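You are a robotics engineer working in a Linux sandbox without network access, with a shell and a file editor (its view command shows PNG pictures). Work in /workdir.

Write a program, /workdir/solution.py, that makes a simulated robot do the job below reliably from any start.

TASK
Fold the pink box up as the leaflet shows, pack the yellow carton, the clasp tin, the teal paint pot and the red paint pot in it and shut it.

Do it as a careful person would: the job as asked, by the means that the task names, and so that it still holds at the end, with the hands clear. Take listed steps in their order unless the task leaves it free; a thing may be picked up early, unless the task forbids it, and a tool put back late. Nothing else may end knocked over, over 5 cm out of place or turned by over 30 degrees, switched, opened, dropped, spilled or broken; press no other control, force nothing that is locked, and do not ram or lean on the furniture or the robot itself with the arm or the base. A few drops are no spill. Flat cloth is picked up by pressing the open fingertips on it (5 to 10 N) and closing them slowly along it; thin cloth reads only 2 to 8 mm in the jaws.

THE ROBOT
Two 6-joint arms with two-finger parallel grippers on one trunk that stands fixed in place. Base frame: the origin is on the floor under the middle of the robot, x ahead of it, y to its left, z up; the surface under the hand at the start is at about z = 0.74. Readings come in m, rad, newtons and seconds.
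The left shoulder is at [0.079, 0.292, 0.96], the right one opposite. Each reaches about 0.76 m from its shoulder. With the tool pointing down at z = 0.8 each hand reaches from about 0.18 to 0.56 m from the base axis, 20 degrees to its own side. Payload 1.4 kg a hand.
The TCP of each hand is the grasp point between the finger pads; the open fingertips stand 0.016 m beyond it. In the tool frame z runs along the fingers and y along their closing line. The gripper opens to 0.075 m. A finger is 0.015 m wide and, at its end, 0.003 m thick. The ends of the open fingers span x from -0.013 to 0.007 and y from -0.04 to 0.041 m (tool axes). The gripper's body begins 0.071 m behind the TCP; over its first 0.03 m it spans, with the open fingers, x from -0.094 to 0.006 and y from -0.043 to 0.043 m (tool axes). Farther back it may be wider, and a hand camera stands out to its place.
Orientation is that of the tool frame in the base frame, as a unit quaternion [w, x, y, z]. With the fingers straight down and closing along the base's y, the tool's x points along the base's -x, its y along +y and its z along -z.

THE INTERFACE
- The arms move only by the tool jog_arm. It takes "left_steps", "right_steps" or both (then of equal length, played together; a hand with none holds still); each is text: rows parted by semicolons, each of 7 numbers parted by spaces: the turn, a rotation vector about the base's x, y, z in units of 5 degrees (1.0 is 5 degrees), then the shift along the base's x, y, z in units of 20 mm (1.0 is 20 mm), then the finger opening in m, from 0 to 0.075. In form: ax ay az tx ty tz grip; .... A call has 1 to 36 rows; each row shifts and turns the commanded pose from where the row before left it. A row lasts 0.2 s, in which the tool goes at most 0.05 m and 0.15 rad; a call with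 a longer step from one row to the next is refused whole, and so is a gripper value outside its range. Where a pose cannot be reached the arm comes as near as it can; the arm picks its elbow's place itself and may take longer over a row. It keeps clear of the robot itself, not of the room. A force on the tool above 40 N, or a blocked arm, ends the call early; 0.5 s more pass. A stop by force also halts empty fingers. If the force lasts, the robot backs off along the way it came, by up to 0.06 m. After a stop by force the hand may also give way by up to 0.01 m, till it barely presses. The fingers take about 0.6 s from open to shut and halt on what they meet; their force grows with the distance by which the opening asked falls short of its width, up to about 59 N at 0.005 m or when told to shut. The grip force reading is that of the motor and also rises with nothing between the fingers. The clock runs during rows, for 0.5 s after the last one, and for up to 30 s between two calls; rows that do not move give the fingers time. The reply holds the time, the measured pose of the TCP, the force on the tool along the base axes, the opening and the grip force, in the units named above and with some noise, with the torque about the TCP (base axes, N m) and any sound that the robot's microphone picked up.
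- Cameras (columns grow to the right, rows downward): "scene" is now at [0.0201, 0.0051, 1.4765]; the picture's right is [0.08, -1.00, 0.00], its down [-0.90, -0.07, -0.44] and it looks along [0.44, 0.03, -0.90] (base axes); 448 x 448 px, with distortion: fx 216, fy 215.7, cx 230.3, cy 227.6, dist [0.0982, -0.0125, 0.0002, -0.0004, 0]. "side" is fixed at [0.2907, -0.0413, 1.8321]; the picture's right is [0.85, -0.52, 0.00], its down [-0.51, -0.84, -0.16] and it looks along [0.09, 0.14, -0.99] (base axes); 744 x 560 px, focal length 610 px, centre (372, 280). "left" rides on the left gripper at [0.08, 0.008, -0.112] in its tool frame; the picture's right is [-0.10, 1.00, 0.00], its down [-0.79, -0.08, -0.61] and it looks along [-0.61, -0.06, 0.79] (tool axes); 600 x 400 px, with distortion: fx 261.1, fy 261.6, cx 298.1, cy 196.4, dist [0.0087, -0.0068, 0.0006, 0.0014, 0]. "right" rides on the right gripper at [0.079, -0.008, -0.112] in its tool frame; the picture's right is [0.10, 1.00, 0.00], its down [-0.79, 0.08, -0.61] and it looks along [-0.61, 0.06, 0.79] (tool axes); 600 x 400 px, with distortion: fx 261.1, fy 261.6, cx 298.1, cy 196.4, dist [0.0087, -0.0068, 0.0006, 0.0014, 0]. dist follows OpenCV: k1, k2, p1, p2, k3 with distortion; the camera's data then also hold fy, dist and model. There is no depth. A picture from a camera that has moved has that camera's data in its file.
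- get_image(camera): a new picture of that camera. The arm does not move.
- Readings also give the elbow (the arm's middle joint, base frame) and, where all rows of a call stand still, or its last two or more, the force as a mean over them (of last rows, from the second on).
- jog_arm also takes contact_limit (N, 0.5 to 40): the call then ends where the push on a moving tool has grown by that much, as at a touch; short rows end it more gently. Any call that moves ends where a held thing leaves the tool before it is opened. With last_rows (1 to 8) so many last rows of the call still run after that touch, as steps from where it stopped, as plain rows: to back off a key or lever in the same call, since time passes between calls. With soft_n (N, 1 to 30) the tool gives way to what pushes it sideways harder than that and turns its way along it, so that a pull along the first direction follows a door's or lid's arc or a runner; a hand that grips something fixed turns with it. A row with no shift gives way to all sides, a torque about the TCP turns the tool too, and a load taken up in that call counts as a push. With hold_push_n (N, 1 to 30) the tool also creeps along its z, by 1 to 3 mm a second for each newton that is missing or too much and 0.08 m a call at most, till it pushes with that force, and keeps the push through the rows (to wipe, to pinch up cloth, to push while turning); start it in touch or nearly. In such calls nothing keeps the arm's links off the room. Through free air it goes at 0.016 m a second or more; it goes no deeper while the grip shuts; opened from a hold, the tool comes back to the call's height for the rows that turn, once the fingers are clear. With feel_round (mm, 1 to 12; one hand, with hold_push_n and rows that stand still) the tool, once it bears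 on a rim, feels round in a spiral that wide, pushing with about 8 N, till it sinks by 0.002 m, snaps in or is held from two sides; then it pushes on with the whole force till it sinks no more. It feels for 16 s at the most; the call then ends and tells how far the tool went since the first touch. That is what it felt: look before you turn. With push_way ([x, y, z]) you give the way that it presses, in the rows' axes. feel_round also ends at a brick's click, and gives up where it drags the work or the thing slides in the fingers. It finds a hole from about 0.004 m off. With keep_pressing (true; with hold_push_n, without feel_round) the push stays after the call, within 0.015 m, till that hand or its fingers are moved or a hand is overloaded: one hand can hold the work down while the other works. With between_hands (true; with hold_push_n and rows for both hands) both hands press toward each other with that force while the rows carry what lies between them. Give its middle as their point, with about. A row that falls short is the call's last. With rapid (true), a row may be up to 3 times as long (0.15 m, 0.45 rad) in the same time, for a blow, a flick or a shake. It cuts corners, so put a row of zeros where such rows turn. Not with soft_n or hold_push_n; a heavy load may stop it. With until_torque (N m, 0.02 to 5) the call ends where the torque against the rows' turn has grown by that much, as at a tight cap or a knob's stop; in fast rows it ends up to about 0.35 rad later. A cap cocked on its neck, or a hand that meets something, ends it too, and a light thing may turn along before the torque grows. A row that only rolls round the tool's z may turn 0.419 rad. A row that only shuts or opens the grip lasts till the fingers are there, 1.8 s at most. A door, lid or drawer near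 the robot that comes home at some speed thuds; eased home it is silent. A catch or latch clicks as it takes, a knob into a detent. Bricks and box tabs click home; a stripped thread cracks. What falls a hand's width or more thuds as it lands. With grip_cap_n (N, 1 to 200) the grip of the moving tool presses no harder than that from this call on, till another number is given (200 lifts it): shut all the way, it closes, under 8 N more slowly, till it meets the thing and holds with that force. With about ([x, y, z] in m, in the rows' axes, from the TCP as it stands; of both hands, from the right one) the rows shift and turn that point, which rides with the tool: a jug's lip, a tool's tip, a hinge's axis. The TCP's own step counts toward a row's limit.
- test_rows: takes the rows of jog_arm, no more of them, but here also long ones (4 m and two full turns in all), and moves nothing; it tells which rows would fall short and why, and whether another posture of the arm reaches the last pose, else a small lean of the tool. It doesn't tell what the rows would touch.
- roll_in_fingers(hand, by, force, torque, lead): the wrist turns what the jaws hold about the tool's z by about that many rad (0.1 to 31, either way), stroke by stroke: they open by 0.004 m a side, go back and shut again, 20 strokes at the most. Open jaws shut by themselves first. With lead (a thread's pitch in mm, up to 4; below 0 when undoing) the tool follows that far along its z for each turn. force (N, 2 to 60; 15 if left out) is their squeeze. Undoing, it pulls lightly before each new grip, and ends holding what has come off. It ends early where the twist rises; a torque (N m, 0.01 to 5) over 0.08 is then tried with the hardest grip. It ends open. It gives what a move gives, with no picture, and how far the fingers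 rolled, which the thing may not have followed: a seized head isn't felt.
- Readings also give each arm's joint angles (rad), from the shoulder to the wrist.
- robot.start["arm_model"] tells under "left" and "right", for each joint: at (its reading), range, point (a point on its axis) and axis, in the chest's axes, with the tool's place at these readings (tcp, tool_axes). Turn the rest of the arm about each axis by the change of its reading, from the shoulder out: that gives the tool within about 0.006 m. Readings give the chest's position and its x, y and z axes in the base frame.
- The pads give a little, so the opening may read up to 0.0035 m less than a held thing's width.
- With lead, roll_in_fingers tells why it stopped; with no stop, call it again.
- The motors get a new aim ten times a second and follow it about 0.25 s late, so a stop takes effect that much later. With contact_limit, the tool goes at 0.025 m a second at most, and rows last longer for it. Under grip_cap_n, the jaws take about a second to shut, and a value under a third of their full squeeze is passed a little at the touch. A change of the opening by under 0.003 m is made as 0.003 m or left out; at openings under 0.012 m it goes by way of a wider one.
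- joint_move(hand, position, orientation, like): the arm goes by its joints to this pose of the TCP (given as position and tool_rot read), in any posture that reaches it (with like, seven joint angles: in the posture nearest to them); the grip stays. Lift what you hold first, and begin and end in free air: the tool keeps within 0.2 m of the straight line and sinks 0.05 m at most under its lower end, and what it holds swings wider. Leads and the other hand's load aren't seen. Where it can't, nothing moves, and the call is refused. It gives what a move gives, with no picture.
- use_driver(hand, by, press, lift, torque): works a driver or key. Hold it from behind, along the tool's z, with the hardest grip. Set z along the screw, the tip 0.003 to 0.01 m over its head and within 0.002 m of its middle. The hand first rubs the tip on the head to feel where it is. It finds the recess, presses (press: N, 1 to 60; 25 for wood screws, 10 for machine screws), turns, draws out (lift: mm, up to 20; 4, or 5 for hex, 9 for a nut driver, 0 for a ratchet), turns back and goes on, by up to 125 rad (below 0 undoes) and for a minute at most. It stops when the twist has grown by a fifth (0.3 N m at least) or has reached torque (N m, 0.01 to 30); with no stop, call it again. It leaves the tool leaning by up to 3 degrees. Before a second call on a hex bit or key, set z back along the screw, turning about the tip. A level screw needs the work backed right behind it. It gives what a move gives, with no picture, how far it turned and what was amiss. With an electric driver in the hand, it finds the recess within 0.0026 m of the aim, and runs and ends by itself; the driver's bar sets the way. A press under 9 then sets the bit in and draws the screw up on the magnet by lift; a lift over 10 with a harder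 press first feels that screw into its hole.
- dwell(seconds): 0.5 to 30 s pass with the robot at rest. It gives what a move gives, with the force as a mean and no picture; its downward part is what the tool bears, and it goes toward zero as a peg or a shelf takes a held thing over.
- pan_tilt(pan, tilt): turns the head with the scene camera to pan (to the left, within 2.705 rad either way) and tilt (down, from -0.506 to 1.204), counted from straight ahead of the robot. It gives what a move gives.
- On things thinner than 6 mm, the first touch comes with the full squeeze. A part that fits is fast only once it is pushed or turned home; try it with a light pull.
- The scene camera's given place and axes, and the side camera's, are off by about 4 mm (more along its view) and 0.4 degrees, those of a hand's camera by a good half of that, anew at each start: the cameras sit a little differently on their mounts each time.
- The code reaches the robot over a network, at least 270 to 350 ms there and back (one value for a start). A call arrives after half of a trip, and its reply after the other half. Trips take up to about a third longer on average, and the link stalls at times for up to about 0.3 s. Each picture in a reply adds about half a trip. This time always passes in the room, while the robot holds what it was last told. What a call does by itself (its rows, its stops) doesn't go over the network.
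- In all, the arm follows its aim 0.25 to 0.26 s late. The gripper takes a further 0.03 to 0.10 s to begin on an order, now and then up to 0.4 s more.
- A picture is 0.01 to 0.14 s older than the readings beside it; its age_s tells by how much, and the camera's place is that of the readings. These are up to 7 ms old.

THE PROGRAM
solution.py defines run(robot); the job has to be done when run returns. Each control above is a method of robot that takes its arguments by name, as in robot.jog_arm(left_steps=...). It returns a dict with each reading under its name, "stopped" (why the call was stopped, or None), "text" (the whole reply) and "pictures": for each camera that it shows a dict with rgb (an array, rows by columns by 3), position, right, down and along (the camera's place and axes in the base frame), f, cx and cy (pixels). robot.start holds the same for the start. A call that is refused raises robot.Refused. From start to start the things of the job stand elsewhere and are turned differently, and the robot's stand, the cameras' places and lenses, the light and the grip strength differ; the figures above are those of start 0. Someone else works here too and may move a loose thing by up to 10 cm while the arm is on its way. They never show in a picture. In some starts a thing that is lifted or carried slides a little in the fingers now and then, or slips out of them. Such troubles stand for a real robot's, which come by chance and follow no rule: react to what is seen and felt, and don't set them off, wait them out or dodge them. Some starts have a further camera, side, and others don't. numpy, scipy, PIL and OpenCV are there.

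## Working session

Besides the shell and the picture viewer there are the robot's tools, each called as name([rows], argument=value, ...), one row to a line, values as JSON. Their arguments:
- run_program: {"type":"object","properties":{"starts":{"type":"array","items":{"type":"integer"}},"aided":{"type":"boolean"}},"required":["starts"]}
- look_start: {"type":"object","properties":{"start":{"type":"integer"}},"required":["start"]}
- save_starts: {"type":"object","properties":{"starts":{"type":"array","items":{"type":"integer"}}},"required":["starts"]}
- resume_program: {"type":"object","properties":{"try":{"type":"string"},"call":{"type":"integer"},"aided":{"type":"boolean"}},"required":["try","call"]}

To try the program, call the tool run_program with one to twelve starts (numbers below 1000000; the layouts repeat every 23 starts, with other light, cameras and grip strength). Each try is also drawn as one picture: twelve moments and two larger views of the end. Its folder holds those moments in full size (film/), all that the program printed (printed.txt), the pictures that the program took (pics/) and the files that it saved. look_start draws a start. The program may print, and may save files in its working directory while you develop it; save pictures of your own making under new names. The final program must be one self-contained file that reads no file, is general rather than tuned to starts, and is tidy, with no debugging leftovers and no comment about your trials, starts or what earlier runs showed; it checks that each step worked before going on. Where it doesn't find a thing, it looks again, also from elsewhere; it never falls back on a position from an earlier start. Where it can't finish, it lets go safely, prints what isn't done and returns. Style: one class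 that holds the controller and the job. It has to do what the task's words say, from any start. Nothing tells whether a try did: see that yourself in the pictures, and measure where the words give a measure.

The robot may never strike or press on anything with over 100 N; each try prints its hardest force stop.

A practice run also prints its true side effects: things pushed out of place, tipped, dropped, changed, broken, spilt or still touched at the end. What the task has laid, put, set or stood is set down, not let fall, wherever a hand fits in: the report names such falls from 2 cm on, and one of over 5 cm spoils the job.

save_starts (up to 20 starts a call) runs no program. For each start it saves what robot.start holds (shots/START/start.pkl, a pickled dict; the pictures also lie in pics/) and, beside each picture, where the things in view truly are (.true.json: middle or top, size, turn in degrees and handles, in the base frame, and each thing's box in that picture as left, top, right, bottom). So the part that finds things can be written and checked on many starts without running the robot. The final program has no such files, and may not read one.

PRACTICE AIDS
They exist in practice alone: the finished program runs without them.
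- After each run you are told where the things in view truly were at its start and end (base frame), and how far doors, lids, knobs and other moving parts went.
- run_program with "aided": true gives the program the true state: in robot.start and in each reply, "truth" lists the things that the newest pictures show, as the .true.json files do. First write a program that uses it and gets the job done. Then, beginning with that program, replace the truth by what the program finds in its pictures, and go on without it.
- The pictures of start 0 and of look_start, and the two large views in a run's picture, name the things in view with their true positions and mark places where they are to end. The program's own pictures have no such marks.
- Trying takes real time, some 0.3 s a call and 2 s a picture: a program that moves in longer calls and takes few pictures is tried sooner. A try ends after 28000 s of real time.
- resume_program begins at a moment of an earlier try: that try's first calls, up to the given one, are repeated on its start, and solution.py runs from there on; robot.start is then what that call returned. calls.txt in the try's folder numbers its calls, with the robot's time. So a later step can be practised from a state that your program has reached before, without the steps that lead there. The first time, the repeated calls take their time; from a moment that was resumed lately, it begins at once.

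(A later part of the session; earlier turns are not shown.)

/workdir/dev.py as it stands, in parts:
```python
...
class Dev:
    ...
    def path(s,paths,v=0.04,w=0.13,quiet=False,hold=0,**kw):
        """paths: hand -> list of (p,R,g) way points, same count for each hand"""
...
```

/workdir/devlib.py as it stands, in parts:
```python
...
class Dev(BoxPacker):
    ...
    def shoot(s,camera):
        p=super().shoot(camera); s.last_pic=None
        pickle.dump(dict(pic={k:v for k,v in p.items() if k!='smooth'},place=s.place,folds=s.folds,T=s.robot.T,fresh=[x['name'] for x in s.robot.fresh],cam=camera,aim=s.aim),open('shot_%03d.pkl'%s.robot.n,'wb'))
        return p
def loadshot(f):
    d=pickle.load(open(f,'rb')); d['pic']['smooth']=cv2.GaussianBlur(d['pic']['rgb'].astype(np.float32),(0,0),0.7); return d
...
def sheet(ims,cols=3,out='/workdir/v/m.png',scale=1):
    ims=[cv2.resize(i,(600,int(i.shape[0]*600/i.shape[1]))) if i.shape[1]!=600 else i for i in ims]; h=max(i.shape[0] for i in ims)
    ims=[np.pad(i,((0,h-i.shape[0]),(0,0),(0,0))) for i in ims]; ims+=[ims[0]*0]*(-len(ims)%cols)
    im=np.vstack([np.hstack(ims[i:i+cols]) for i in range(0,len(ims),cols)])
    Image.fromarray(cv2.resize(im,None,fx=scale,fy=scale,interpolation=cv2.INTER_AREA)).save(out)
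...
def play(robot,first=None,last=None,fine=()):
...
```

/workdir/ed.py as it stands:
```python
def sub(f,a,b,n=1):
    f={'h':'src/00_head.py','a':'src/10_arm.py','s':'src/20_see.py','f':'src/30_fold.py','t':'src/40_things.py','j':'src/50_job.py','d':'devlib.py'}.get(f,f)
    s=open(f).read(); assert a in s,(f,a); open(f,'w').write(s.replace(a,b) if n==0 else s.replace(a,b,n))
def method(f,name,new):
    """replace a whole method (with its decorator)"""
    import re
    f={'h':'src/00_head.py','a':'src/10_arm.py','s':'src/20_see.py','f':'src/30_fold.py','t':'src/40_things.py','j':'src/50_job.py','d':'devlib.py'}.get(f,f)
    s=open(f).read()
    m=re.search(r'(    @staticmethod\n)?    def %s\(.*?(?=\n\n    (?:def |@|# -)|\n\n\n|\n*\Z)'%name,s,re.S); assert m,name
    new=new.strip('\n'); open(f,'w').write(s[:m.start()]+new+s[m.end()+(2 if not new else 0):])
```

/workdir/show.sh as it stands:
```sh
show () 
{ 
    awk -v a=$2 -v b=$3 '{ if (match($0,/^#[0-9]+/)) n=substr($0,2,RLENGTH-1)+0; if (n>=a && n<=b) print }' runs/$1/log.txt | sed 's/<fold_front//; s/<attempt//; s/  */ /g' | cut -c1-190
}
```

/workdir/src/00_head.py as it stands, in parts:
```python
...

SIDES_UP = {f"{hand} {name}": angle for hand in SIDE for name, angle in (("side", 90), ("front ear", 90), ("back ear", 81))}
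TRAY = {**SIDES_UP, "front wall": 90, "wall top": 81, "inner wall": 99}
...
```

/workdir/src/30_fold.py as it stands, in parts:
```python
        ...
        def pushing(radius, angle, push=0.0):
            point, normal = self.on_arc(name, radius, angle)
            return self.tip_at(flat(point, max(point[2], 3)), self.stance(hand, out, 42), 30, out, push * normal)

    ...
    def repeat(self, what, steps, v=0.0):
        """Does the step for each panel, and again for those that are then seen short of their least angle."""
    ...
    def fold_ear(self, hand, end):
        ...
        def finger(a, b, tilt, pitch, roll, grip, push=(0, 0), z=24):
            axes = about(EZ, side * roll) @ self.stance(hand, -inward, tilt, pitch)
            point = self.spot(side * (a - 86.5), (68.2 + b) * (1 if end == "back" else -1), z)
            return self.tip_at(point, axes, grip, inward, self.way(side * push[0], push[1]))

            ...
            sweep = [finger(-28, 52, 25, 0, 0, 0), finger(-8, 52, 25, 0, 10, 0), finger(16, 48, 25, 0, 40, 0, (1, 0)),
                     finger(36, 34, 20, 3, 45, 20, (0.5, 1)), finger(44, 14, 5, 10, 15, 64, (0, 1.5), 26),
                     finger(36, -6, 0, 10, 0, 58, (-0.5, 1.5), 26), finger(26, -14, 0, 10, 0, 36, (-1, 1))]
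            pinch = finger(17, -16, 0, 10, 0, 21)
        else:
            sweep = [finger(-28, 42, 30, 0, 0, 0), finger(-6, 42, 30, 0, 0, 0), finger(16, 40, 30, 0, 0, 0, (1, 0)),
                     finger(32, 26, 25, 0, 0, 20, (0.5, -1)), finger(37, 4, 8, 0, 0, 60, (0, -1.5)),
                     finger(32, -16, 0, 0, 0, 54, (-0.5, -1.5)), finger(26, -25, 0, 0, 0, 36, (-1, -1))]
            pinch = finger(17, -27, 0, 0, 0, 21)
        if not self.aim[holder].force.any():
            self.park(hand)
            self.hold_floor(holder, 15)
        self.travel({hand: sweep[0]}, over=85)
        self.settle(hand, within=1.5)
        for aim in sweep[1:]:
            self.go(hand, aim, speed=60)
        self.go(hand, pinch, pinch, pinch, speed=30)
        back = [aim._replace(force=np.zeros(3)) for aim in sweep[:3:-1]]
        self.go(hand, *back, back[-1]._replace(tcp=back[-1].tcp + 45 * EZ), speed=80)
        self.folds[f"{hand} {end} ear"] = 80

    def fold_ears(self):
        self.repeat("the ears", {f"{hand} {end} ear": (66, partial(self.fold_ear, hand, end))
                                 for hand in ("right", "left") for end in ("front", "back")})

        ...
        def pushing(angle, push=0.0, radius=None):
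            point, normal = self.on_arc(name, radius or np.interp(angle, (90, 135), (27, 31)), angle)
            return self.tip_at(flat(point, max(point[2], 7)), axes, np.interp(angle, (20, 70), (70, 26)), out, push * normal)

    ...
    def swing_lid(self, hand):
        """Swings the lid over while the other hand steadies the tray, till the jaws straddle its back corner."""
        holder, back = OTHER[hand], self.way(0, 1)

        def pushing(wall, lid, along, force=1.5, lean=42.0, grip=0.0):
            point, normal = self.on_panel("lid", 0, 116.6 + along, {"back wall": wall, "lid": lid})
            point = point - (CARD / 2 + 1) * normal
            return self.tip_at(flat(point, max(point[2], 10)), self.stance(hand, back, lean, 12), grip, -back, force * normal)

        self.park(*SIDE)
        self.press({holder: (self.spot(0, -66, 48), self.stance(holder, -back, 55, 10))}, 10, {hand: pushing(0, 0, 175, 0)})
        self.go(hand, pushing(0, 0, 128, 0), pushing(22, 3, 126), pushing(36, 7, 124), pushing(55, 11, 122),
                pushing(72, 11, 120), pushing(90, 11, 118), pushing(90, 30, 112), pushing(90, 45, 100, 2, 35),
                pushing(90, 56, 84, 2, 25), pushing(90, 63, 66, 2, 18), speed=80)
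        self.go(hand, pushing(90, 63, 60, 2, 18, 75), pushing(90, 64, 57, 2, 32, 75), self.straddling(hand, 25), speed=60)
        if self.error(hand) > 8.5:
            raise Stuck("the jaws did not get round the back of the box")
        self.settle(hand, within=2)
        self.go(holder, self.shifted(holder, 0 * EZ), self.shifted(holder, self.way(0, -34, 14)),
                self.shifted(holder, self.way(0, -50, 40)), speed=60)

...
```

```bash
cd /workdir && . ./show.sh; show 068_start74 440 472; echo; grep -n "MARK pack_all" runs/068_start79/log.txt; cat devlib.py
```

```text
#442 t868 travel<park<swing_lid r tip [143.2 391.1 261.8] err [-0.6 3.6 -3.1] F [-2 -1 2] w0 | 396 101 1 y-180 t0
#443 t871 travel<press<swing_lid l tip [ 0.7 -69.5 54.2] err [ 0.7 -3.5 -3.7] F [1 1 2] w0 r tip [ 2.2 295.3 8.4] err [ 2.2 3.6 -1.5] F [ 3 -1 2] w0 | 396 101 1 y-180 t0
#444 t873 travel<press<swing_lid l tip [ -0.3 -65.2 58.8] err [-0.2 0.8 0.8] F [1 1 1] w0 r tip [ 1.9 294.5 10.5] err [2. 2.8 0.6] F [ 1 -1 3] w0 | 396 101 1 y-180 t0
#445 t874 settle<press<swing_lid r tip [ -0.1 292.9 8.6] err [-0.1 1.3 -1.4] F [ 3 -1 2] w0 | 396 101 1 y-180 t0
#446 t875 settle<press<swing_lid r tip [ 1.1 290.5 9. ] err [ 1. -1.1 -1. ] F [-1 0 -1] w0 | 396 101 1 y-180 t0
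#447 t876 settle<press<swing_lid r tip [ 0.4 291.8 9.9] err [ 0.4 0.2 -0.1] F [-3 1 -3] w0 | 396 101 1 y-180 t0
#448 t878 press<swing_lid<close l tip [ -0.2 -68. 44.5] err [-0.1 -1.8 -3.2] F [2 2 8] w0 | 396 101 1 y-180 t0
#449 t886 swing_lid<close r tip [ 3.8 12.1 78.4] err [ 3.9 -1.6 0.1] F [5 5 0] w0 | 396 101 1 y-180 t0
#450 t888 swing_lid<close r tip [ 3.6 44.8 49.7] err [ 3.7 2.9 -4. ] F [0 1 2] w74 | 396 101 1 y-180 t0
#451 t889 settle<swing_lid<close r tip [ 1.6 42.8 51.7] err [ 1.6 1.2 -2.2] F [4 2 1] w74 | 396 101 1 y-180 t0
#452 t890 settle<swing_lid<close r tip [ 0. 42. 53.2] err [ 0.1 0.4 -0.7] F [ 2 2 -1] w74 | 396 101 1 y-180 t0
#453 t893 swing_lid<close l tip [ 1.4 -115.1 88.8] err [1.3 0.9 0.8] F [-4 -2 -2] w0 | 396 100 1 y-180 t0
#454 t895 tuck_flap<close l tip [ -1.2 -48.7 125.6] err [-1.1 2.5 2.4] F [-3 -1 -1] w30 LID=32 | 396 100 1 y-180 t0
#455 t896 settle<tuck_flap<close l tip [ -0.4 -51.2 123.8] err [-0.4 -0. 0.7] F [-2 -1 0] w30 | 396 100 1 y-180 t0
#456 t898 both<tuck_flap<close l tip [ 3. -52.1 93.1] err [2.8 1.9 1.4] F [ 0 -1 2] w30 r tip [ 0.8 39.5 55.4] err [ 0.7 -1.9 1.4] F [ 1 0 -1] w74 | 396 100 1 y-180 t0
#457 t900 both<tuck_flap<close l tip [ 4. -33.2 91.3] err [3.8 8.5 7.5] F [-1 -1 0] w30 r tip [-2. 31.2 61.5] err [-2. -9. 8.1] F [3 3 1] w74 | 396 100 1 y-180 t0
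#458 t901 settle<tuck_flap<close l tip [ 1.3 -37.2 88.3] err [1.1 4.6 4.6] F [4 1 2] w30 r tip [ 0.3 37.6 54.9] err [ 0.3 -3.1 1.9] F [-2 0 0] w74 | 396 100 1 y-180 t0
#459 t902 settle<tuck_flap<close l tip [ 0.5 -41. 83.8] err [0.4 1. 0.4] F [3 2 2] w30 r tip [ 0.5 41.4 52. ] err [ 0.5 0.5 -0.9] F [3 1 1] w74 | 396 100 1 y-180 t0
#460 t904 both<tuck_flap<close l tip [ 0.3 -46.8 62.5] err [0.4 1.2 0.4] F [0 1 2] w30 r tip [-0.6 35.8 49. ] err [-0.6 -2. 1.2] F [2 3 1] w74 | 396 100 1 y-180 t0
#461 t907 tuck_flap<close r tip [ 4.1 51.7 33.7] err [ 4. 14.9 -7.6] F [4 4 1] w74 l tip [ -0. -93.8 67.8] err [ 0. -10.2 -7.8] F [ 0 1 -2] w30 | 396 100 1 y-180 t0
 TROUBLE #461 Stuck('something keeps the lid from coming down') ['attempt', 'close', 'tuck_flap']
#462 t908 release<withdraw l tip [ -0.2 -94. 67.8] err [-0.1 -0.2 -0. ] F [ 0 0 -2] w30 | 396 100 1 y-180 t0
#463 t909 release<withdraw l tip [ 0.1 -93.4 69.2] err [0.2 0.4 1.4] F [ 1 0 -1] w50 | 396 100 1 y-180 t0
#464 t911 release<withdraw l tip [ 0.1 -92.9 137. ] err [ 0.1 0.9 -0.8] F [ 1 2 -2] w50 | 396 100 1 y-180 t0
#465 t912 release<withdraw r tip [ 4. 51.6 33.7] err [0. 0. 0.] F [3 2 2] w74 | 396 100 1 y-180 t0
#466 t913 release<withdraw r tip [ 4. 51.6 33.6] err [-0. -0. -0.1] F [3 2 0] w74 | 396 100 1 y-180 t0
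#467 t914 release<withdraw r tip [ 5.2 52.9 99.2] err [ 1. 1.2 -4.5] F [ 2 1 -3] w74 | 396 100 1 y-180 t0
#468 t917 travel<park<withdraw l tip [ 146.7 -171.7 266.1] err [1.2 0.8 1.1] F [-2 0 2] w50 | 396 100 1 y-180 t0
#469 t921 travel<park<withdraw r tip [145.2 389.5 263.7] err [ 1.4 1.9 -1.2] F [-2 -1 3] w74 | 396 100 1 y-180 t0
#470 t925 travel<glance<look r tip [ 73.4 -6.3 163.3] err [ 0.1 2. -3.7] F [-5 -8 2] w0 | 396 100 1 y-180 t0
#471 t927 travel<glance<look r tip [ 72.5 -9.5 168.5] err [-0.7 -1.2 1.5] F [-4 -6 2] w0 | 396 100 1 y-180 t0
 LOOK #472 share 0.76 [ 401.5 105.7 -179.8] err [5.5 5.7 0.2] BW 89/11 LID 90/32
 LOOK #472 share 0.85 [ 400.8 104.7 -179.6] err [4.8 4.7 0.4] BW 12/11 LID 29/32

435:== MARK pack_all call 454 t840 RS=89 LFE=90 RFE=90 LBE=80 RBE=81 FW=89 WT=86 IW=93 BW=14 RW=100 | 404 102 1 y179 t0
"""development wrapper: builds box.py from src/, counts calls, prints truth, saves/restores state"""
import glob,pickle,os,sys,numpy as np,cv2,time,importlib.util
from PIL import Image
np.set_printoptions(precision=1,suppress=True,linewidth=220)
SRC=''.join(open(f).read() for f in sorted(glob.glob('/workdir/src/*.py')))
import types,linecache
box=types.ModuleType('box'); sys.modules['box']=box
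linecache.cache['box.py']=(len(SRC),None,SRC.splitlines(True),'box.py')
exec(compile(SRC,'box.py','exec'),box.__dict__)
from box import *
AB={'left side':'LS','right side':'RS','left front ear':'LFE','right front ear':'RFE','left back ear':'LBE','right back ear':'RBE','front wall':'FW','wall top':'WT','inner wall':'IW','back wall':'BW','lid':'LID','left wing':'LW','right wing':'RW','flap':'FL'}
_LOG=[None]
def log(*a):
    if _LOG[0] is None: _LOG[0]=open('log.txt','w')
    print(*a,file=_LOG[0],flush=True)
class Proxy:
    watch=False
    def __init__(s,robot): s.r=robot; s.start=robot.start; s.n=0; s.T={}; s.Refused=robot.Refused; s.note(robot.start); s.t=robot.start['t']; s.said=None
    def note(s,r):
        t=r.get('truth') or []
        s.fresh=t['things'] if isinstance(t,dict) else t
        for x in s.fresh:
            o=s.T.get(x['name'])
            if o and s.watch and x['name'] in list(THINGS)+['pink box'] and np.linalg.norm(np.subtract(o['centre'],x['centre']))>0.02: log('   !! #%d %s moved %s -> %s'%(s.n,x['name'],o['centre'],x['centre']))
        for x in s.fresh: s.T[x['name'].replace('pink box ','').replace('lid wing','wing').replace('lid flap','flap')]=x
    def __getattr__(s,k):
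        def f(**kw):
            r=getattr(s.r,k)(**kw); s.n+=1; s.note(r); s.t=r.get('t',s.t); s.last=r
            ex=[l for l in r['text'].split('\n') if l and not l.startswith(('t:','left_','right_','chest','head','left joints','right joints','stops so far'))]
            if ex and k!='get_image': log('   >> #%d'%s.n,' | '.join(ex)[:260])
            return r
        return f
class Dev(BoxPacker):
    def __init__(s,robot):
        p=Proxy(robot); s.log=[]; s.said={}; s.clicks=0
        if robot.start['t']>0.5:
            q=np.r_[robot.start['left_joint angles'],robot.start['right_joint angles']]
            fs=glob.glob('/workdir/states/%d_*.pkl'%round(robot.start['t']))+glob.glob('/workdir/states/%d_*.pkl'%(round(robot.start['t'])-1))
            d,f=min((np.abs(pickle.load(open(f,'rb'))['q']-q).max()-1e-12*os.path.getmtime(f),f) for f in fs)
            st=pickle.load(open(f,'rb')); s.__dict__.update(st['d']); p.n=st['n']; p.T={**st['T'],**p.T}; p.start=dict(robot.start,pictures=st['pics'])
            s.__dict__.setdefault('last',dict(s.things)); s.__dict__.setdefault('misses',{k:[] for k in THINGS}); s.packed={k:s.things[k] for k in s.packed}; s.robot=p; s.reading=robot.start; s.rims=s.borders(); log('resumed',st['name'],'#',p.n,'dq %.4f'%d)
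        else: super().__init__(p)
    def mark(s,name):
        s.said={}
        s.reading=s.robot.dwell(seconds=0.5)
        d={k:v for k,v in s.__dict__.items() if k not in('robot','reading','log','said')}
        pics={k:dict(v,rgb=np.broadcast_to(np.uint8(0),v['rgb'].shape)) for k,v in s.robot.start['pictures'].items()}
        pickle.dump(dict(d=d,n=s.robot.n,name=name,T=s.robot.T,pics=pics,q=np.r_[s.reading['left_joint angles'],s.reading['right_joint angles']]),open('/workdir/states/%d_%d.pkl'%(round(s.reading['t']),time.time_ns()),'wb'))
        log('== MARK',name,'call',s.robot.n,'t%.0f'%s.robot.t,s.tr())
    def tr(s):
        now={x['name'] for x in s.robot.fresh}; T=s.robot.T
        o=' '.join('%s=%.0f'%(a,T[k]['now']) for k,a in AB.items() if k in T and T[k]['name'] in now and abs(T[k]['now']-s.said.get(k,0))>1.5)
        s.said.update({k:T[k]['now'] for k in AB if k in T and abs(T[k]['now']-s.said.get(k,0))>1.5})
        b=T.get('pink box')
        return o+(' | %.0f %.0f %.0f y%.0f t%s'%(*np.array(b['centre'])*1e3-ORIGIN,b['yaw'],b['tilt']) if b and 'pink box' in now else '')
    fine=()
    def move(s,paths,*a,**k):
        f=sys._getframe(1)
        while f.f_code.co_name in('go','insist'): f=f.f_back
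        if f.f_code.co_name in s.fine and max(map(len,paths.values()))>1 and len(paths)==1:
            (h,aims),=paths.items()
            return all(s.move({h:[a]},**k) for i,a in enumerate(aims) if i==0 or a is not aims[i-1])
        ok=super().move(paths,*a,**k)
        names=[]; f=sys._getframe(1)
        while f and f.f_code.co_filename=='box.py': names.append('%s'%f.f_code.co_name); f=f.f_back
        names=[n for n in names if n not in('go','insist')]
        s.show(*paths,tag='<'.join(names[:3])+('' if ok else ' STOP'))
        return ok
    def note(s,*w):
        if w[0]=='head' and w[3]>0.6: return
        log('   note',*[np.round(x,2) if isinstance(x,float) else x for x in w],*(['T',tplace(s,w[1])] if len(w)>1 and isinstance(w[1],str) and w[1] in s.robot.T and 'yaw' in s.robot.T[w[1]] else []))
    def measure(s,picture,names):
        ok=super().measure(picture,names); T=s.robot.T
        log('   LOOK #%d'%s.robot.n,'share %.2f'%ok,s.place,*(['err',s.place-tplace(s,'pink box')] if 'pink box' in T else []),' '.join('%s %.0f/%s'%(AB[k],s.folds[k],'%.0f'%T[k]['now'] if k in T else '?') for k in names))
        return ok
    def withdraw(s):
        import traceback
        if sys.exc_info()[0]: log('   TROUBLE #%d'%s.robot.n,repr(sys.exc_info()[1]),[x.name for x in traceback.extract_tb(sys.exc_info()[2])])
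        super().withdraw()
    def loc(s,p): return about(EZ,-s.place[2])@(p-flat(s.place))
    def show(s,*hands,tag='',finger=None):
        o=[]
        for h in hands:
            o.append('%s tip %s err %s F %s w%.0f'%(h[0],s.loc(s.tip(h,finger)),about(EZ,-s.place[2])@(s.true_pose(h)[0]-s.aim[h].tcp),np.round(about(EZ,-s.place[2])@s.reading[h+'_contact_force']).astype(int),s.opening(h)))
        log('#%d t%.0f %s'%(s.robot.n,s.robot.t,tag),*o,s.tr())
    def draw(s,picture,place,folds):
        im=picture['rgb'].copy(); _,_,px,_,lone=s.edges(picture,s.frames(place,folds))
        for u,l in zip(px,lone): cv2.circle(im,tuple(int(round(v)) for v in u),1,(0,200,0) if l else (0,0,255),-1)
        return im
    def shoot(s,camera):
        p=super().shoot(camera); s.last_pic=None
        pickle.dump(dict(pic={k:v for k,v in p.items() if k!='smooth'},place=s.place,folds=s.folds,T=s.robot.T,fresh=[x['name'] for x in s.robot.fresh],cam=camera,aim=s.aim),open('shot_%03d.pkl'%s.robot.n,'wb'))
        return p
def loadshot(f):
    d=pickle.load(open(f,'rb')); d['pic']['smooth']=cv2.GaussianBlur(d['pic']['rgb'].astype(np.float32),(0,0),0.7); return d
def bare():
    b=Dev.__new__(Dev); b.place=np.zeros(3); b.folds=dict.fromkeys(PANELS,0.0); b.rims=b.borders(); b.things={}; return b
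def sheet(ims,cols=3,out='/workdir/v/m.png',scale=1):
    ims=[cv2.resize(i,(600,int(i.shape[0]*600/i.shape[1]))) if i.shape[1]!=600 else i for i in ims]; h=max(i.shape[0] for i in ims)
    ims=[np.pad(i,((0,h-i.shape[0]),(0,0),(0,0))) for i in ims]; ims+=[ims[0]*0]*(-len(ims)%cols)
    im=np.vstack([np.hstack(ims[i:i+cols]) for i in range(0,len(ims),cols)])
    Image.fromarray(cv2.resize(im,None,fx=scale,fy=scale,interpolation=cv2.INTER_AREA)).save(out)
def relocate(d,name,hand,to):
    """dev only: move an item by truth"""
    t=d.robot.T[name]; p=np.array(t['centre'])*1e3-ORIGIN; h=t['size'][2]*1e3; w=t['size'][1]*1e3
    base=np.array([60,300*SIDE[hand],0]); rad=unit(flat(p-base)); pitch=np.clip((np.linalg.norm(flat(p-base))-440)/5,0,38)
    out=about(EZ,t['yaw'])@EY if 'carton' in name else np.cross(EZ,rad)
    R=d.stance(hand,out,0,pitch); a=d.tip_at(flat(p,5),R,min(75,w+24))
    if pitch>5: a=a._replace(tcp=flat(p,max(h/2,17)))
    d.travel({hand:a._replace(tcp=a.tcp+30*EZ)}); d.settle(hand,within=2); d.go(hand,a,speed=80)
    g=a._replace(grip=0); d.go(hand,g,grip_cap_n=15); w2=d.opening(hand)
    to=flat(to,a.tcp[2]); b=g._replace(tcp=to+1*EZ,axes=d.stance(hand,EY,0,pitch))
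    d.travel({hand:b._replace(tcp=to+12*EZ)},over=80); d.go(hand,b,speed=40); d.go(hand,b._replace(grip=min(75,w+20)),grip_cap_n=200); d.let_go(hand)
    print(name,'w %.1f'%w2,'->',d.robot.T[name]['centre'],d.robot.T[name]['tilt'])
def lk(d,hand,u,v,folds,**k):
    n=d.look(hand,u,v,folds,**k); print('look',n,d.place,{AB[k]:round(d.folds[k]) for k in folds},'T:',d.tr())
P0=np.array([[104,7,-145],[105,-20,-146],[82,-20,-133],[-2,15,-59],[3,-53,-62],[3,53,-62],[-88,52,-87],[-94,-55,-80],[6,-59,-114],[6,59,-114],[-69,47,-148],[-94,-55,-120],[0,0,0]],float)
def margin(aim,hand='right'):
    P=P0.copy(); P[4:10,1]+=np.sign(P[4:10,1])*aim.grip/75*17
    if hand=='left': P[:,1]*=-1
    W=aim.tcp+(P+(0,0,16))@aim.axes.T
    return (W[:,0]-157+np.clip(W[:,2]-124,0,None)*3).min()
def state(pat):
    st=pickle.load(open(sorted(glob.glob('/workdir/states/%s_*.pkl'%pat))[-1],'rb')); b=bare(); b.__dict__.update(st['d']); return b

def tplace(d,name):
    t=d.robot.T[name]; return np.array([t['centre'][0]*1e3,t['centre'][1]*1e3,t['yaw']])

def play(robot,first=None,last=None,fine=()):
    import traceback
    d=Dev(robot); d.robot.watch=False; out=[]; d.fine=fine
    steps=list(d.steps().values()); names=[f.__name__ for f in steps]
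    k=names.index(first) if first else (names.index(d.done)+1 if hasattr(d,'done') else 0)
    try:
        for f in steps[k:names.index(last)+1 if last else None]:
            n0=d.robot.n
            if not d.attempt(f): raise Stuck('gave up')
            d.done=f.__name__; d.mark(f.__name__); out.append('%s#%d'%(f.__name__,d.robot.n))
        if not last: d.withdraw()
    except Exception as e:
        log(traceback.format_exc()); out.append('FAIL#%d %s: %r'%(d.robot.n,f.__name__,e))
    print(*out,'t%.0f'%d.robot.t)
    return d

def state_of(run,mark):
    import re
    m=re.search(r'== MARK %s call (\d+) t(\d+)'%mark,open('/workdir/runs/%s/log.txt'%run).read())
    if not m: return None,0
    n,t=int(m[1]),int(m[2]); end=os.path.getmtime('/workdir/runs/%s/log.txt'%run)
    sts=[(abs(os.path.getmtime(f)-end),pickle.load(open(f,'rb'))) for k in (t-1,t,t+1) for f in glob.glob('/workdir/states/%d_*.pkl'%k)]
    st=min((x for x in sts if x[1]['n']==n and x[1]['name']==mark),key=lambda x:x[0])[1]
    b=bare(); b.__dict__.update(st['d']); b.note=lambda *a:None; b.__dict__.setdefault('last',dict(b.things)); b.__dict__.setdefault('misses',{k:[] for k in THINGS}); return b,n
def shots(run,cam=None,after=0):
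    for f in sorted(glob.glob('/workdir/runs/%s/shot_*.pkl'%run),key=lambda f:int(f.split('_')[-1][:-4])):
        n=int(f.split('_')[-1][:-4])
        if n>after:
            d=loadshot(f)
            if cam in (None,d['cam']): yield n,d
```

```bash
cd /workdir && python - <<'E'
from devlib import *
ims=[loadshot('runs/068_start74/shot_%d.pkl'%n)['pic']['rgb'] for n in (341,359,440,472)]
ims+=[np.array(Image.open('runs/068_start74/film/%s.png'%n).convert('RGB')) for n in ('09_790s','10_925s')]
sheet(ims,3)
E
. ./show.sh; show 068_start79 454 480; sed -n 436,450p runs/068_start74/calls.txt | cut -c1-300
```

```text
#455 t844 travel<park<swing_lid r tip [141.2 386.1 266.5] err [-3.8 -2.2 1.5] F [-2 0 2] w0 | 404 102 1 y179 t0
#456 t847 travel<press<swing_lid l tip [ 0. -67.7 55.5] err [ 0.1 -1.7 -2.5] F [ 1 -1 3] w0 r tip [ -1.9 293.2 11.4] err [-1.9 1.5 1.5] F [0 0 3] w0 | 404 102 1 y179 t0
#457 t848 settle<press<swing_lid l tip [ 1. -66.6 56.8] err [ 1. -0.6 -1.2] F [-3 -1 -2] w0 r tip [ -0.3 292.6 10.3] err [-0.3 1. 0.3] F [-2 -1 0] w0 | 404 102 1 y179 t0
#458 t849 settle<press<swing_lid l tip [ -0.3 -66.3 58.5] err [-0.3 -0.3 0.5] F [ 1 0 -1] w0 | 404 102 1 y179 t0
#459 t851 press<swing_lid<close l tip [ -1.5 -67.6 42.8] err [-1.4 -1.4 -4.9] F [-1 -1 8] w0 | 404 102 1 y179 t0
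#460 t858 swing_lid<close r tip [-1.4 9.8 79.8] err [-1.4 -3.6 1.4] F [6 5 2] w0 BW=90 LID=63 | 404 102 1 y179 t0
#461 t860 swing_lid<close r tip [ 1.4 45.8 51.7] err [ 1.3 4.1 -2.1] F [-2 -1 2] w75 LBE=90 RBE=90 LID=66 | 404 102 1 y179 t0
#462 t861 settle<swing_lid<close r tip [ 2.2 44.4 51.1] err [ 2.1 2.7 -2.7] F [3 2 3] w75 | 404 102 1 y179 t0
#463 t862 settle<swing_lid<close r tip [ 1.2 42.3 53.7] err [ 1.1 0.6 -0.1] F [-2 1 0] w75 | 404 102 1 y179 t0
#464 t865 swing_lid<close l tip [ -0.6 -115. 87.3] err [-0.6 1. -0.7] F [-2 0 -4] w0 | 404 102 1 y179 t0
#465 t867 tuck_flap<close l tip [ 1.4 -48.4 125.4] err [1.4 2.8 2.4] F [-3 -1 -1] w30 | 404 102 1 y179 t0
#466 t868 settle<tuck_flap<close l tip [ 0.1 -50.4 123.1] err [0.2 0.8 0. ] F [4 1 1] w30 | 404 103 1 y179 t0
#467 t870 both<tuck_flap<close l tip [ -0.3 -54.7 90.3] err [-0.4 -0.6 -1.4] F [-1 -4 2] w30 r tip [-0.3 39. 55.8] err [-0.3 -2.5 1.8] F [-2 0 1] w75 LID=69 FL=72 | 405 106 1 y179 t0
#468 t871 both<tuck_flap<close l tip [ -0.8 -40.1 84.1] err [-1. 1.8 0.7] F [ 0 -6 1] w31 r tip [ 0.4 40.9 54. ] err [0.4 0. 1.1] F [3 7 1] w75 BW=84 LID=73 FL=108 | 405 105 1 y179 t0
#469 t872 settle<tuck_flap<close l tip [ -0.9 -39.9 84.3] err [-1. 2. 0.9] F [-3 -6 -1] w30 | 405 105 1 y179 t0
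#470 t873 settle<tuck_flap<close l tip [ -0.7 -40.6 84.2] err [-0.6 1.4 0.8] F [-3 -3 0] w30 | 405 105 1 y179 t0
#471 t876 both<tuck_flap<close l tip [ -0.3 -47.4 64.9] err [-0.2 0.6 2.7] F [ 3 -2 3] w30 r tip [-0.5 34.1 50.9] err [-0.5 -3.6 3. ] F [3 6 2] w75 BW=89 LID=77 FL=112 | 405 107 1 y180 t0
#472 t876 settle<tuck_flap<close l tip [ -0.5 -47.1 64.2] err [-0.6 0.9 2. ] F [ 3 -3 2] w30 | 405 107 1 y180 t0
#473 t879 tuck_flap<close r tip [-1.7 34.6 39.2] err [-1.7 -1.1 -2.4] F [4 4 3] w75 l tip [ 0.3 -86.3 72.6] err [ 0.4 -2.9 -3.2] F [-3 -2 -3] w30 LID=89 FL=91 | 405 107 1 y180 t0
#474 t881 travel<press<tuck_flap l tip [ -2.1 -43.8 54.9] err [-2. 1.2 -2.7] F [ 1 -1 2] w0 | 405 107 1 y180 t0
#475 t883 travel<press<tuck_flap l tip [ -1. -44.6 56.4] err [-1.1 0.4 -1.2] F [5 0 1] w0 | 405 107 1 y180 t0
#476 t884 settle<press<tuck_flap l tip [ 1.1 -45.4 56.8] err [ 1. -0.4 -0.8] F [-3 0 -1] w0 | 405 107 1 y180 t0
#477 t886 press<tuck_flap<close l tip [ 3.9 -51.2 44. ] err [ 3.7 -5.8 -3.3] F [4 0 2] w0 LID=91 | 405 107 1 y180 t0
#478 t887 tuck_flap<close r tip [ -1.2 48.6 103.3] err [-1.1 -6.9 1.6] F [-5 -4 -2] w75 FL=89 | 405 107 1 y180 t0
#479 t889 let_go<tuck_flap<close l tip [ 4.1 -46.3 107.1] err [ 4. -1.3 -0.5] F [-3 0 -2] w0 | 405 107 1 y180 t0
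#480 t892 travel<park<look l tip [ 146.4 -169.5 262.5] err [ 1.1 2.4 -2.5] F [-2 0 2] w0 | 405 107 1 y180 t0
436 851.8 s jog_arm
437 855.6 s jog_arm
438 859.8 s jog_arm
439 861.2 s jog_arm
440 861.6 s get_image
441 863.4 s dwell
442 867.6 s jog_arm
443 870.7 s jog_arm
444 873.1 s jog_arm
445 874.2 s jog_arm
446 875.4 s jog_arm
447 876.4 s jog_arm
448 878.3 s jog_arm
449 885.6 s jog_arm
450 887.9 s jog_arm
```

View /workdir/v/m.png

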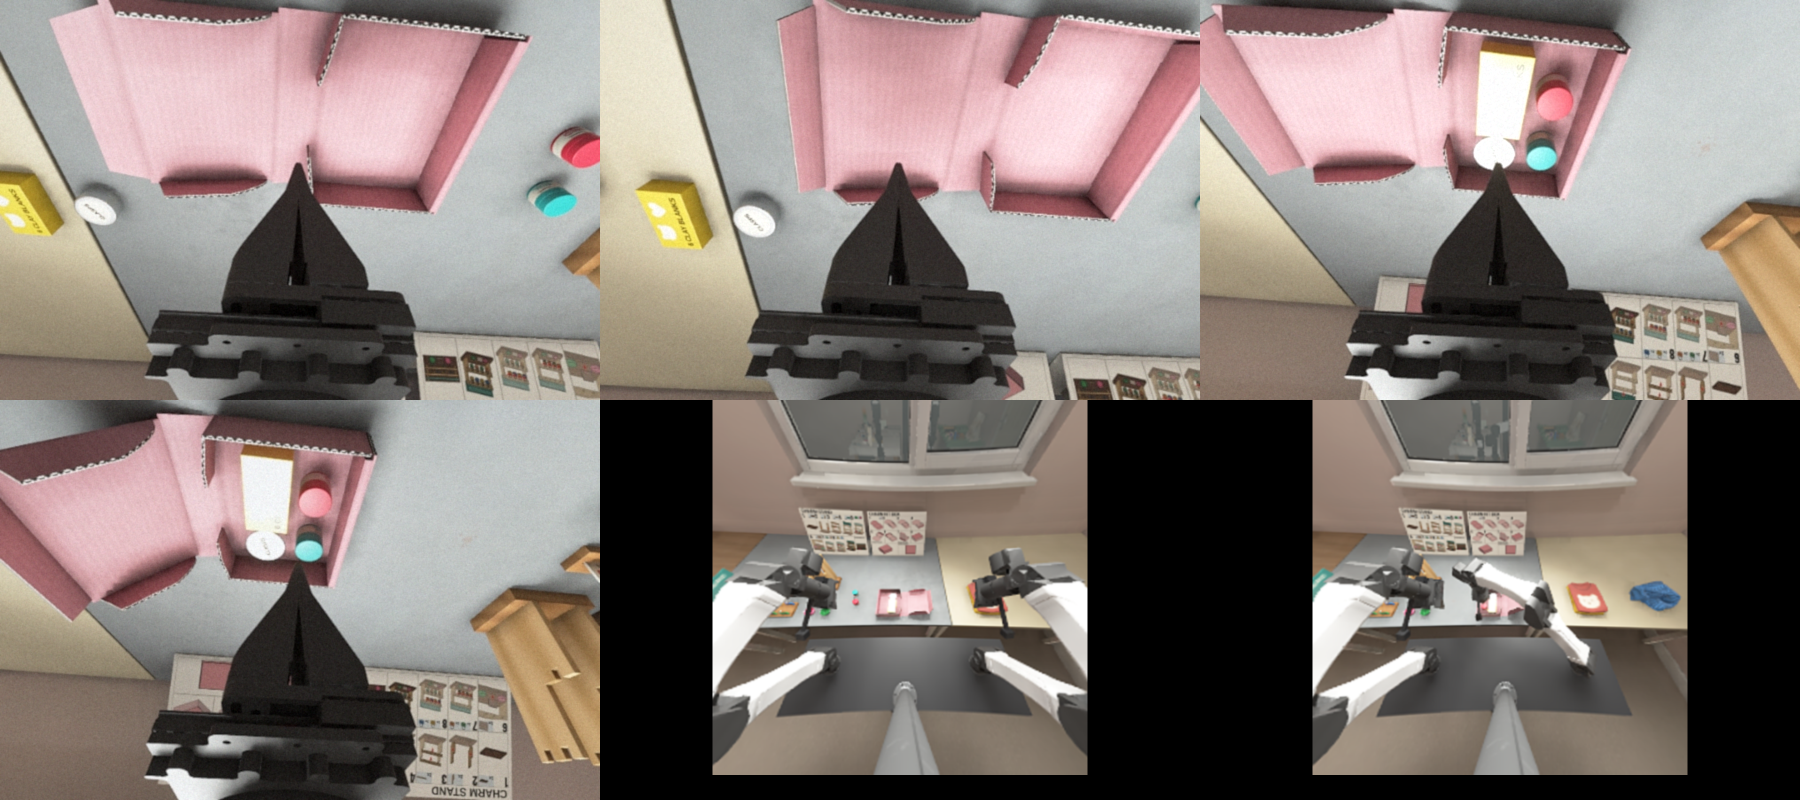

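```bash
cd /workdir && cat > solution.py <<'E'
import sys; sys.path.insert(0,'/workdir')
from devlib import *
def run(robot):
    d=Dev(robot); d.fine=('swing_lid',); d.said={}
    d.shoot('scene')
    try: d.swing_lid('right')
    except Stuck as e: print(e)
    print(open('log.txt').read().replace('<swing_lid','')[-3000:])
E
cat src/20_see.py | sed -n 1,400p | grep -n "def "
```

```text
5:    def read_place(picture):
10:    def camera_pose(self, hand, q, skew=None):
18:    def burnt(picture):
22:    def shoot(self, camera):
40:    def project(picture, points):
52:    def sample(picture, pixels):
56:    def plan_view(self, picture, low, high, step, z=0.0):
65:    def frames(place, folds):
76:    def spot(self, u, v, z=0.0):
80:    def way(self, u, v, z=0.0):
85:    def sides(corners):
92:    def first_hit(self, frames, eye, rays):
104:    def borders(self):
117:    def edges(self, picture, frames):
147:    def carried(frames, owner, local):
150:    def contrast(self, picture, pixels, normals, lone, reach):
163:    def fit(self, picture, camera=(0, 0), place=(0, 0), folds=None, reaches=(12, 8, 5, 3, 3)):
174:        def state(x):
206:    def support(self, picture, folds):
215:    def measure(self, picture, names):
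225:    def viewpoint(self, hand, point, height):
235:    def glance(self, hand, u, v, names=(), guesses=({},), height=270.0):
250:    def look(self, u, v, *names, guesses=({},)):
267:    def overview(self, pan=0.0):
276:    def panels(self, place, folds):
282:    def paint(shape, outlines):
289:    def find_box(self, picture):
310:    def survey_poses(self, hand, count=8):
335:    def calibrate(self):
354:    def adjust(self, sights, first):
356:        def misfit(x):
```

resume_program(try="068_start74", call=441, aided=true)

```text
start 74: the program ran to its end; ended at 906 s after 26 calls; force stops 0; side effects: kit box back is still touched; kit box lid is still touched; picture: runs/069_start74/film.png
truly, at the start (base frame, m): pink box middle [0.464, 0.082, 0.741], turned -109.0 degrees; yellow carton middle [0.5, -0.147, 0.753], turned -98.0 degrees; pink box inside top [0.466, 0.081, 0.743], turned -109.0 degrees; clasp tin middle [0.609, -0.164, 0.751], turned -147.0 degrees; teal paint pot middle [0.469, 0.329, 0.756], turned 139.0 degrees; red paint pot middle [0.483, 0.265, 0.756], turned 140.0 degrees; folded t-shirt middle [0.45, -0.513, 0.771], turned -89.0 degrees; pink clay dish middle [0.34, 0.564, 0.751], turned -90.0 degrees; folded t-shirt middle [0.441, -0.51, 0.75], turned -91.0 degrees; green clay dish middle [0.34, 0.476, 0.751], turned -90.0 degrees; price tag middle [0.425, 0.52, 0.765], turned -90.0 degrees; green cat key ring middle [0.33, 0.687, 0.773], turned -90.0 degrees; card holder middle [0.425, 0.52, 0.747], turned -90.0 degrees; blue bear key ring middle [0.39, 0.687, 0.773], turned -90.0 degrees; stepped side panel middle [0.55, 0.558, 0.854], turned -90.0 degrees; stepped side panel middle [0.55, 0.482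, 0.854], turned -90.0 degrees
truly, at the end (base frame, m): pink box middle [0.398, 0.104, 0.741], turned -180.0 degrees; yellow carton middle [0.372, 0.084, 0.756], turned 180.0 degrees; pink box inside top [0.398, 0.103, 0.743], turned -180.0 degrees; clasp tin middle [0.441, 0.083, 0.754], turned -163.0 degrees; teal paint pot middle [0.433, 0.137, 0.759], turned 49.0 degrees; red paint pot middle [0.367, 0.135, 0.759], turned 35.0 degrees; pink box lid middle [0.398, 0.094, 0.813], turned to 65.8 degrees (shut 90.0, open 0.0); pink box back wall middle [0.398, 0.033, 0.764], turned to 90.5 degrees (shut 90.0, open 0.0); pink box lid flap middle [0.397, 0.171, 0.831], turned to 51.2 degrees (shut 90.0, open 0.0); pink box right back ear middle [0.337, 0.036, 0.764], turned to 90.0 degrees (shut 90.0, open 0.0); pink box left back ear middle [0.46, 0.037, 0.764], turned to 90.0 degrees (shut 90.0, open 0.0); pink box wall top middle [0.397, 0.173, 0.787], turned to 85.3 degrees (shut 90.0, open 0.0); pink box right lid wing middle [0.319, 0.103, 0.799], turned to 100.1 degrees (shut 90.0, open 0.0); pink box front wall middle [0.397, 0.176, 0.764], turned to 89.4 degrees (shut 90.0, open 0.0); pink box left lid wing middle [0.477, 0.104, 0.799], turned to 99.6 degrees (shut 90.0, open 0.0); pink box inner wall middle [0.397, 0.169, 0.765], turned to 93.8 degrees (shut 90.0, open 0.0)
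truly, parts that move: pink box left front ear turns from 90 (shut) to 0 (open) degrees: -0 at the start, -24.1 to 149.6 on the way, 89.6 at the end; pink box inner wall turns from 90 (shut) to 0 (open) degrees: 0 at the start, 0 to 108.5 on the way, 93.8 at the end; pink box wall top turns from 90 (shut) to 0 (open) degrees: -0 at the start, -0 to 98.4 on the way, 85.3 at the end; pink box front wall turns from 90 (shut) to 0 (open) degrees: -0 at the start, -0 to 90.7 on the way, 89.4 at the end; pink box left side turns from 90 (shut) to 0 (open) degrees: 0 at the start, 0 to 145 on the way, 89.7 at the end; pink box right front ear turns from 90 (shut) to 0 (open) degrees: -0 at the start, -34.9 to 151.5 on the way, 89.6 at the end; pink box right side turns from 90 (shut) to 0 (open) degrees: 0 at the start, 0 to 148.6 on the way, 88.9 at the end; pink box back wall turns from 90 (shut) to 0 (open) degrees: -0 at the start, -0.5 to 90.6 on the way, 90.5 at the end
 travel<press l tip [  0.5 -69.7  54.6] err [ 0.5 -3.7 -3.3] F [0 0 1] w0 r tip [  2.  295.2   8.7] err [ 2.1  3.5 -1.2] F [2 1 2] w0  | 396 101 1 y-180 t0
#445 t874 travel<press l tip [ -0.2 -66.   58.4] err [-0.3 -0.   0.4] F [1 0 1] w0 r tip [  2.5 295.    9.6] err [ 2.5  3.3 -0.3] F [2 0 3] w0  | 396 101 1 y-180 t0
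#446 t875 settle<press r tip [  1.4 291.8   9.1] err [ 1.4  0.1 -0.8] F [3 1 2] w0  | 396 101 1 y-180 t0
#447 t876 settle<press r tip [ -0.3 292.1  10.1] err [-0.3  0.4  0.1] F [2 0 2] w0  | 396 101 1 y-180 t0
#448 t878 press l tip [  0.2 -68.3  44.7] err [ 0.2 -2.1 -3. ] F [1 0 9] w0  | 396 101 1 y-180 t0
#449 t879  r tip [  0.8 243.7   9.4] err [ 0.8 -0.9 -0.6] F [3 0 2] w0  | 396 101 1 y-180 t0
#450 t881  r tip [  0.  227.7  70.3] err [-0.1 -0.7  0.9] F [ 3  0 -2] w0 LID=8 | 396 101 2 y-180 t1
#451 t883  r tip [  0.1 199.4 111.2] err [ 0.1 -0.7  0.5] F [-1  3 -3] w0 LID=21 | 396 101 5 y-180 t2
#452 t884  r tip [  0.6 148.6 149.1] err [ 0.6 -0.5  0.4] F [ 0  1 -3] w0 LID=41 | 396 102 7 y-180 t4
#453 t886  r tip [  1.4 101.6 164.8] err [ 1.4 -0.6  1.7] F [5 3 0] w0 LID=38 | 396 102 5 y-180 t3
#454 t888  r tip [  1.9  47.7 164.9] err [ 1.9 -3.4  2.1] F [4 3 0] w0  | 396 102 1 y-180 t0
#455 t889  r tip [  3.1  13.5 145.8] err [ 2.9 -3.8  1.3] F [5 4 0] w0  | 396 102 1 y-180 t0
#456 t891  r tip [  2.5  -1.2 122.5] err [ 2.4 -3.4  3.7] F [4 5 1] w0 LID=45 | 396 102 1 y-180 t0
#457 t892  r tip [ 2.4 -1.6 97.6] err [ 2.4 -4.5  2.3] F [3 4 2] w0 BW=90 LID=57 | 396 102 1 y-180 t0
#458 t893  r tip [ 1.5  7.5 82.2] err [ 1.5 -5.8  3.7] F [4 3 2] w0 LID=63 | 396 102 1 y-180 t0
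#459 t895  r tip [ 2.1 47.8 63.9] err [ 2.  -6.5 -0.2] F [-3 -4  1] w74 LBE=90 RBE=90 LID=66 | 396 102 1 y-180 t0
#460 t896  r tip [ 2.2 48.9 54.5] err [ 2.1 -4.   0.9] F [-2 -2  1] w74  | 396 102 1 y-180 t0
#461 t898  r tip [ 4.3 45.3 50.7] err [ 4.2  3.5 -3. ] F [0 1 4] w74  | 396 102 1 y-180 t0
#462 t899 settle r tip [ 3.1 43.7 50.9] err [ 2.9  1.9 -2.8] F [0 0 1] w74 LID=68 | 396 102 1 y-180 t0
#463 t900 settle r tip [ 2.6 43.9 51.3] err [ 2.4  2.2 -2.5] F [ 0 -1  0] w74  | 396 102 1 y-180 t0
#464 t901 settle r tip [ 2.7 43.4 51.7] err [ 2.6  1.8 -2.2] F [ 3  4 -1] w75  | 396 102 1 y-180 t0
#465 t902  l tip [  2.2 -64.8  49.3] err [2.1 1.1 1.1] F [ 1  0 -1] w0 LID=66 | 398 104 1 y-180 t0
#466 t904  l tip [  1.  -98.1  63.7] err [1.  1.9 1.6] F [-1  0 -2] w0  | 398 104 1 y-180 t0
#467 t905  l tip [   1.1 -114.6   88.7] err [1.  1.3 0.7] F [ 0  1 -2] w0  | 398 104 1 y-180 t0
```

```bash
cd /workdir && cat > e1.py <<'E'
from ed import *
sub('f','''            pinch = finger(17, -27, 0, 0, 0, 21)''','''            pinch = finger(10.5, -27, 0, 0, 0, 14.5)''')
sub('f','''        self.folds[f"{hand} {end} ear"] = 80''','''        self.folds[f"{hand} {end} ear"] = 84''')
sub('f','''        self.repeat("the ears", {f"{hand} {end} ear": (66, partial(self.fold_ear, hand, end))
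                                 for hand in ("right", "left") for end in ("front", "back")})''','''        """A back ear that stands out over the back wall's crease would jam that wall, so these go further."""
        self.repeat("the ears", {f"{hand} {end} ear": (least, partial(self.fold_ear, hand, end))
                                 for hand in ("right", "left") for end, least in (("front", 66), ("back", 78))})''')
sub('h','''("back ear", 81)''','''("back ear", 88)''')
sub('f','''pushing(22, 3, 126), pushing(36, 7, 124), pushing(55, 11, 122),
                pushing(72, 11, 120), pushing(90, 11, 118), pushing(90, 30, 112), pushing(90, 45, 100, 2, 35),
                pushing(90, 56, 84, 2, 25), pushing(90, 63, 66, 2, 18), speed=80)''','''pushing(22, 3, 126), pushing(36, 7, 120), pushing(55, 9, 104),
                pushing(72, 9, 92), pushing(90, 9, 88), pushing(90, 30, 88), pushing(90, 45, 85, 2, 35),
                pushing(90, 56, 78, 2, 25), pushing(90, 63, 66, 2, 18), speed=80)''')
E
PYTHONPATH=/workdir python e1.py && cat > solution.py <<'E'
import sys; sys.path.insert(0,'/workdir')
from devlib import *
def run(robot):
    play(robot,'fold_ears',None,fine=('swing_lid',))
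E
```

```text
(no output)
```

resume_program(try="068_start74", call=161, aided=true)

```text
start 74: the program ran to its end; ended at 956 s after 332 calls; force stops 0; side effects: none; picture: runs/070_start74/film.png
truly, at the start (base frame, m): pink box middle [0.464, 0.082, 0.741], turned -109.0 degrees; yellow carton middle [0.5, -0.147, 0.753], turned -98.0 degrees; pink box inside top [0.466, 0.081, 0.743], turned -109.0 degrees; clasp tin middle [0.609, -0.164, 0.751], turned -147.0 degrees; teal paint pot middle [0.469, 0.329, 0.756], turned 139.0 degrees; red paint pot middle [0.483, 0.265, 0.756], turned 140.0 degrees; folded t-shirt middle [0.45, -0.513, 0.771], turned -89.0 degrees; pink clay dish middle [0.34, 0.564, 0.751], turned -90.0 degrees; folded t-shirt middle [0.441, -0.51, 0.75], turned -91.0 degrees; green clay dish middle [0.34, 0.476, 0.751], turned -90.0 degrees; price tag middle [0.425, 0.52, 0.765], turned -90.0 degrees; green cat key ring middle [0.33, 0.687, 0.773], turned -90.0 degrees; card holder middle [0.425, 0.52, 0.747], turned -90.0 degrees; blue bear key ring middle [0.39, 0.687, 0.773], turned -90.0 degrees; stepped side panel middle [0.55, 0.558, 0.854], turned -90.0 degrees; stepped side panel middle [0.55, 0.482, 0.854], turned -90.0 degrees
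truly, at the end (base frame, m): pink box middle [0.396, 0.108, 0.741], turned -180.0 degrees; yellow carton middle [0.369, 0.088, 0.756], turned -180.0 degrees; pink box inside top [0.396, 0.106, 0.743], turned -180.0 degrees; clasp tin middle [0.441, 0.087, 0.754], turned -163.0 degrees; teal paint pot middle [0.431, 0.142, 0.759], turned 49.0 degrees; red paint pot middle [0.367, 0.138, 0.759], turned 35.0 degrees; pink box right front ear middle [0.337, 0.176, 0.764], turned to 89.6 degrees (shut 90.0, open 0.0); pink box wall top middle [0.396, 0.176, 0.787], turned to 81.5 degrees (shut 90.0, open 0.0); pink box front wall middle [0.396, 0.18, 0.764], turned to 89.4 degrees (shut 90.0, open 0.0); pink box inner wall middle [0.396, 0.172, 0.765], turned to 97.5 degrees (shut 90.0, open 0.0); pink box right side middle [0.309, 0.107, 0.764], turned to 89.3 degrees (shut 90.0, open 0.0); pink box right lid wing middle [0.317, 0.104, 0.767], turned to 99.7 degrees (shut 90.0, open 0.0); pink box lid flap middle [0.396, 0.169, 0.764], turned to 87.9 degrees (shut 90.0, open 0.0); pink box lid middle [0.396, 0.103, 0.784], turned to 92.2 degrees (shut 90.0, open 0.0); pink box left front ear middle [0.454, 0.177, 0.764], turned to 89.6 degrees (shut 90.0, open 0.0); green clay dish middle [0.34, 0.476, 0.751], turned -90.0 degrees
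truly, parts that move: pink box left front ear turns from 90 (shut) to 0 (open) degrees: -0 at the start, -24.1 to 152.4 on the way, 89.6 at the end; pink box inner wall turns from 90 (shut) to 0 (open) degrees: 0 at the start, 0 to 110 on the way, 97.5 at the end; pink box wall top turns from 90 (shut) to 0 (open) degrees: -0 at the start, -0 to 98.3 on the way, 81.5 at the end; pink box front wall turns from 90 (shut) to 0 (open) degrees: -0 at the start, -0 to 90.7 on the way, 89.4 at the end; pink box left side turns from 90 (shut) to 0 (open) degrees: 0 at the start, 0 to 145 on the way, 89.7 at the end; pink box right front ear turns from 90 (shut) to 0 (open) degrees: -0 at the start, -34.9 to 151.3 on the way, 89.6 at the end; pink box right side turns from 90 (shut) to 0 (open) degrees: 0 at the start, 0 to 148.6 on the way, 89.3 at the end; pink box back wall turns from 90 (shut) to 0 (open) degrees: -0 at the start, -0.6 to 90.6 on the way, 89.7 at the end
fold_ears#213 fold_front#260 fold_wings#326 fold_flap#358 pack_all#443 close#485 t956
```

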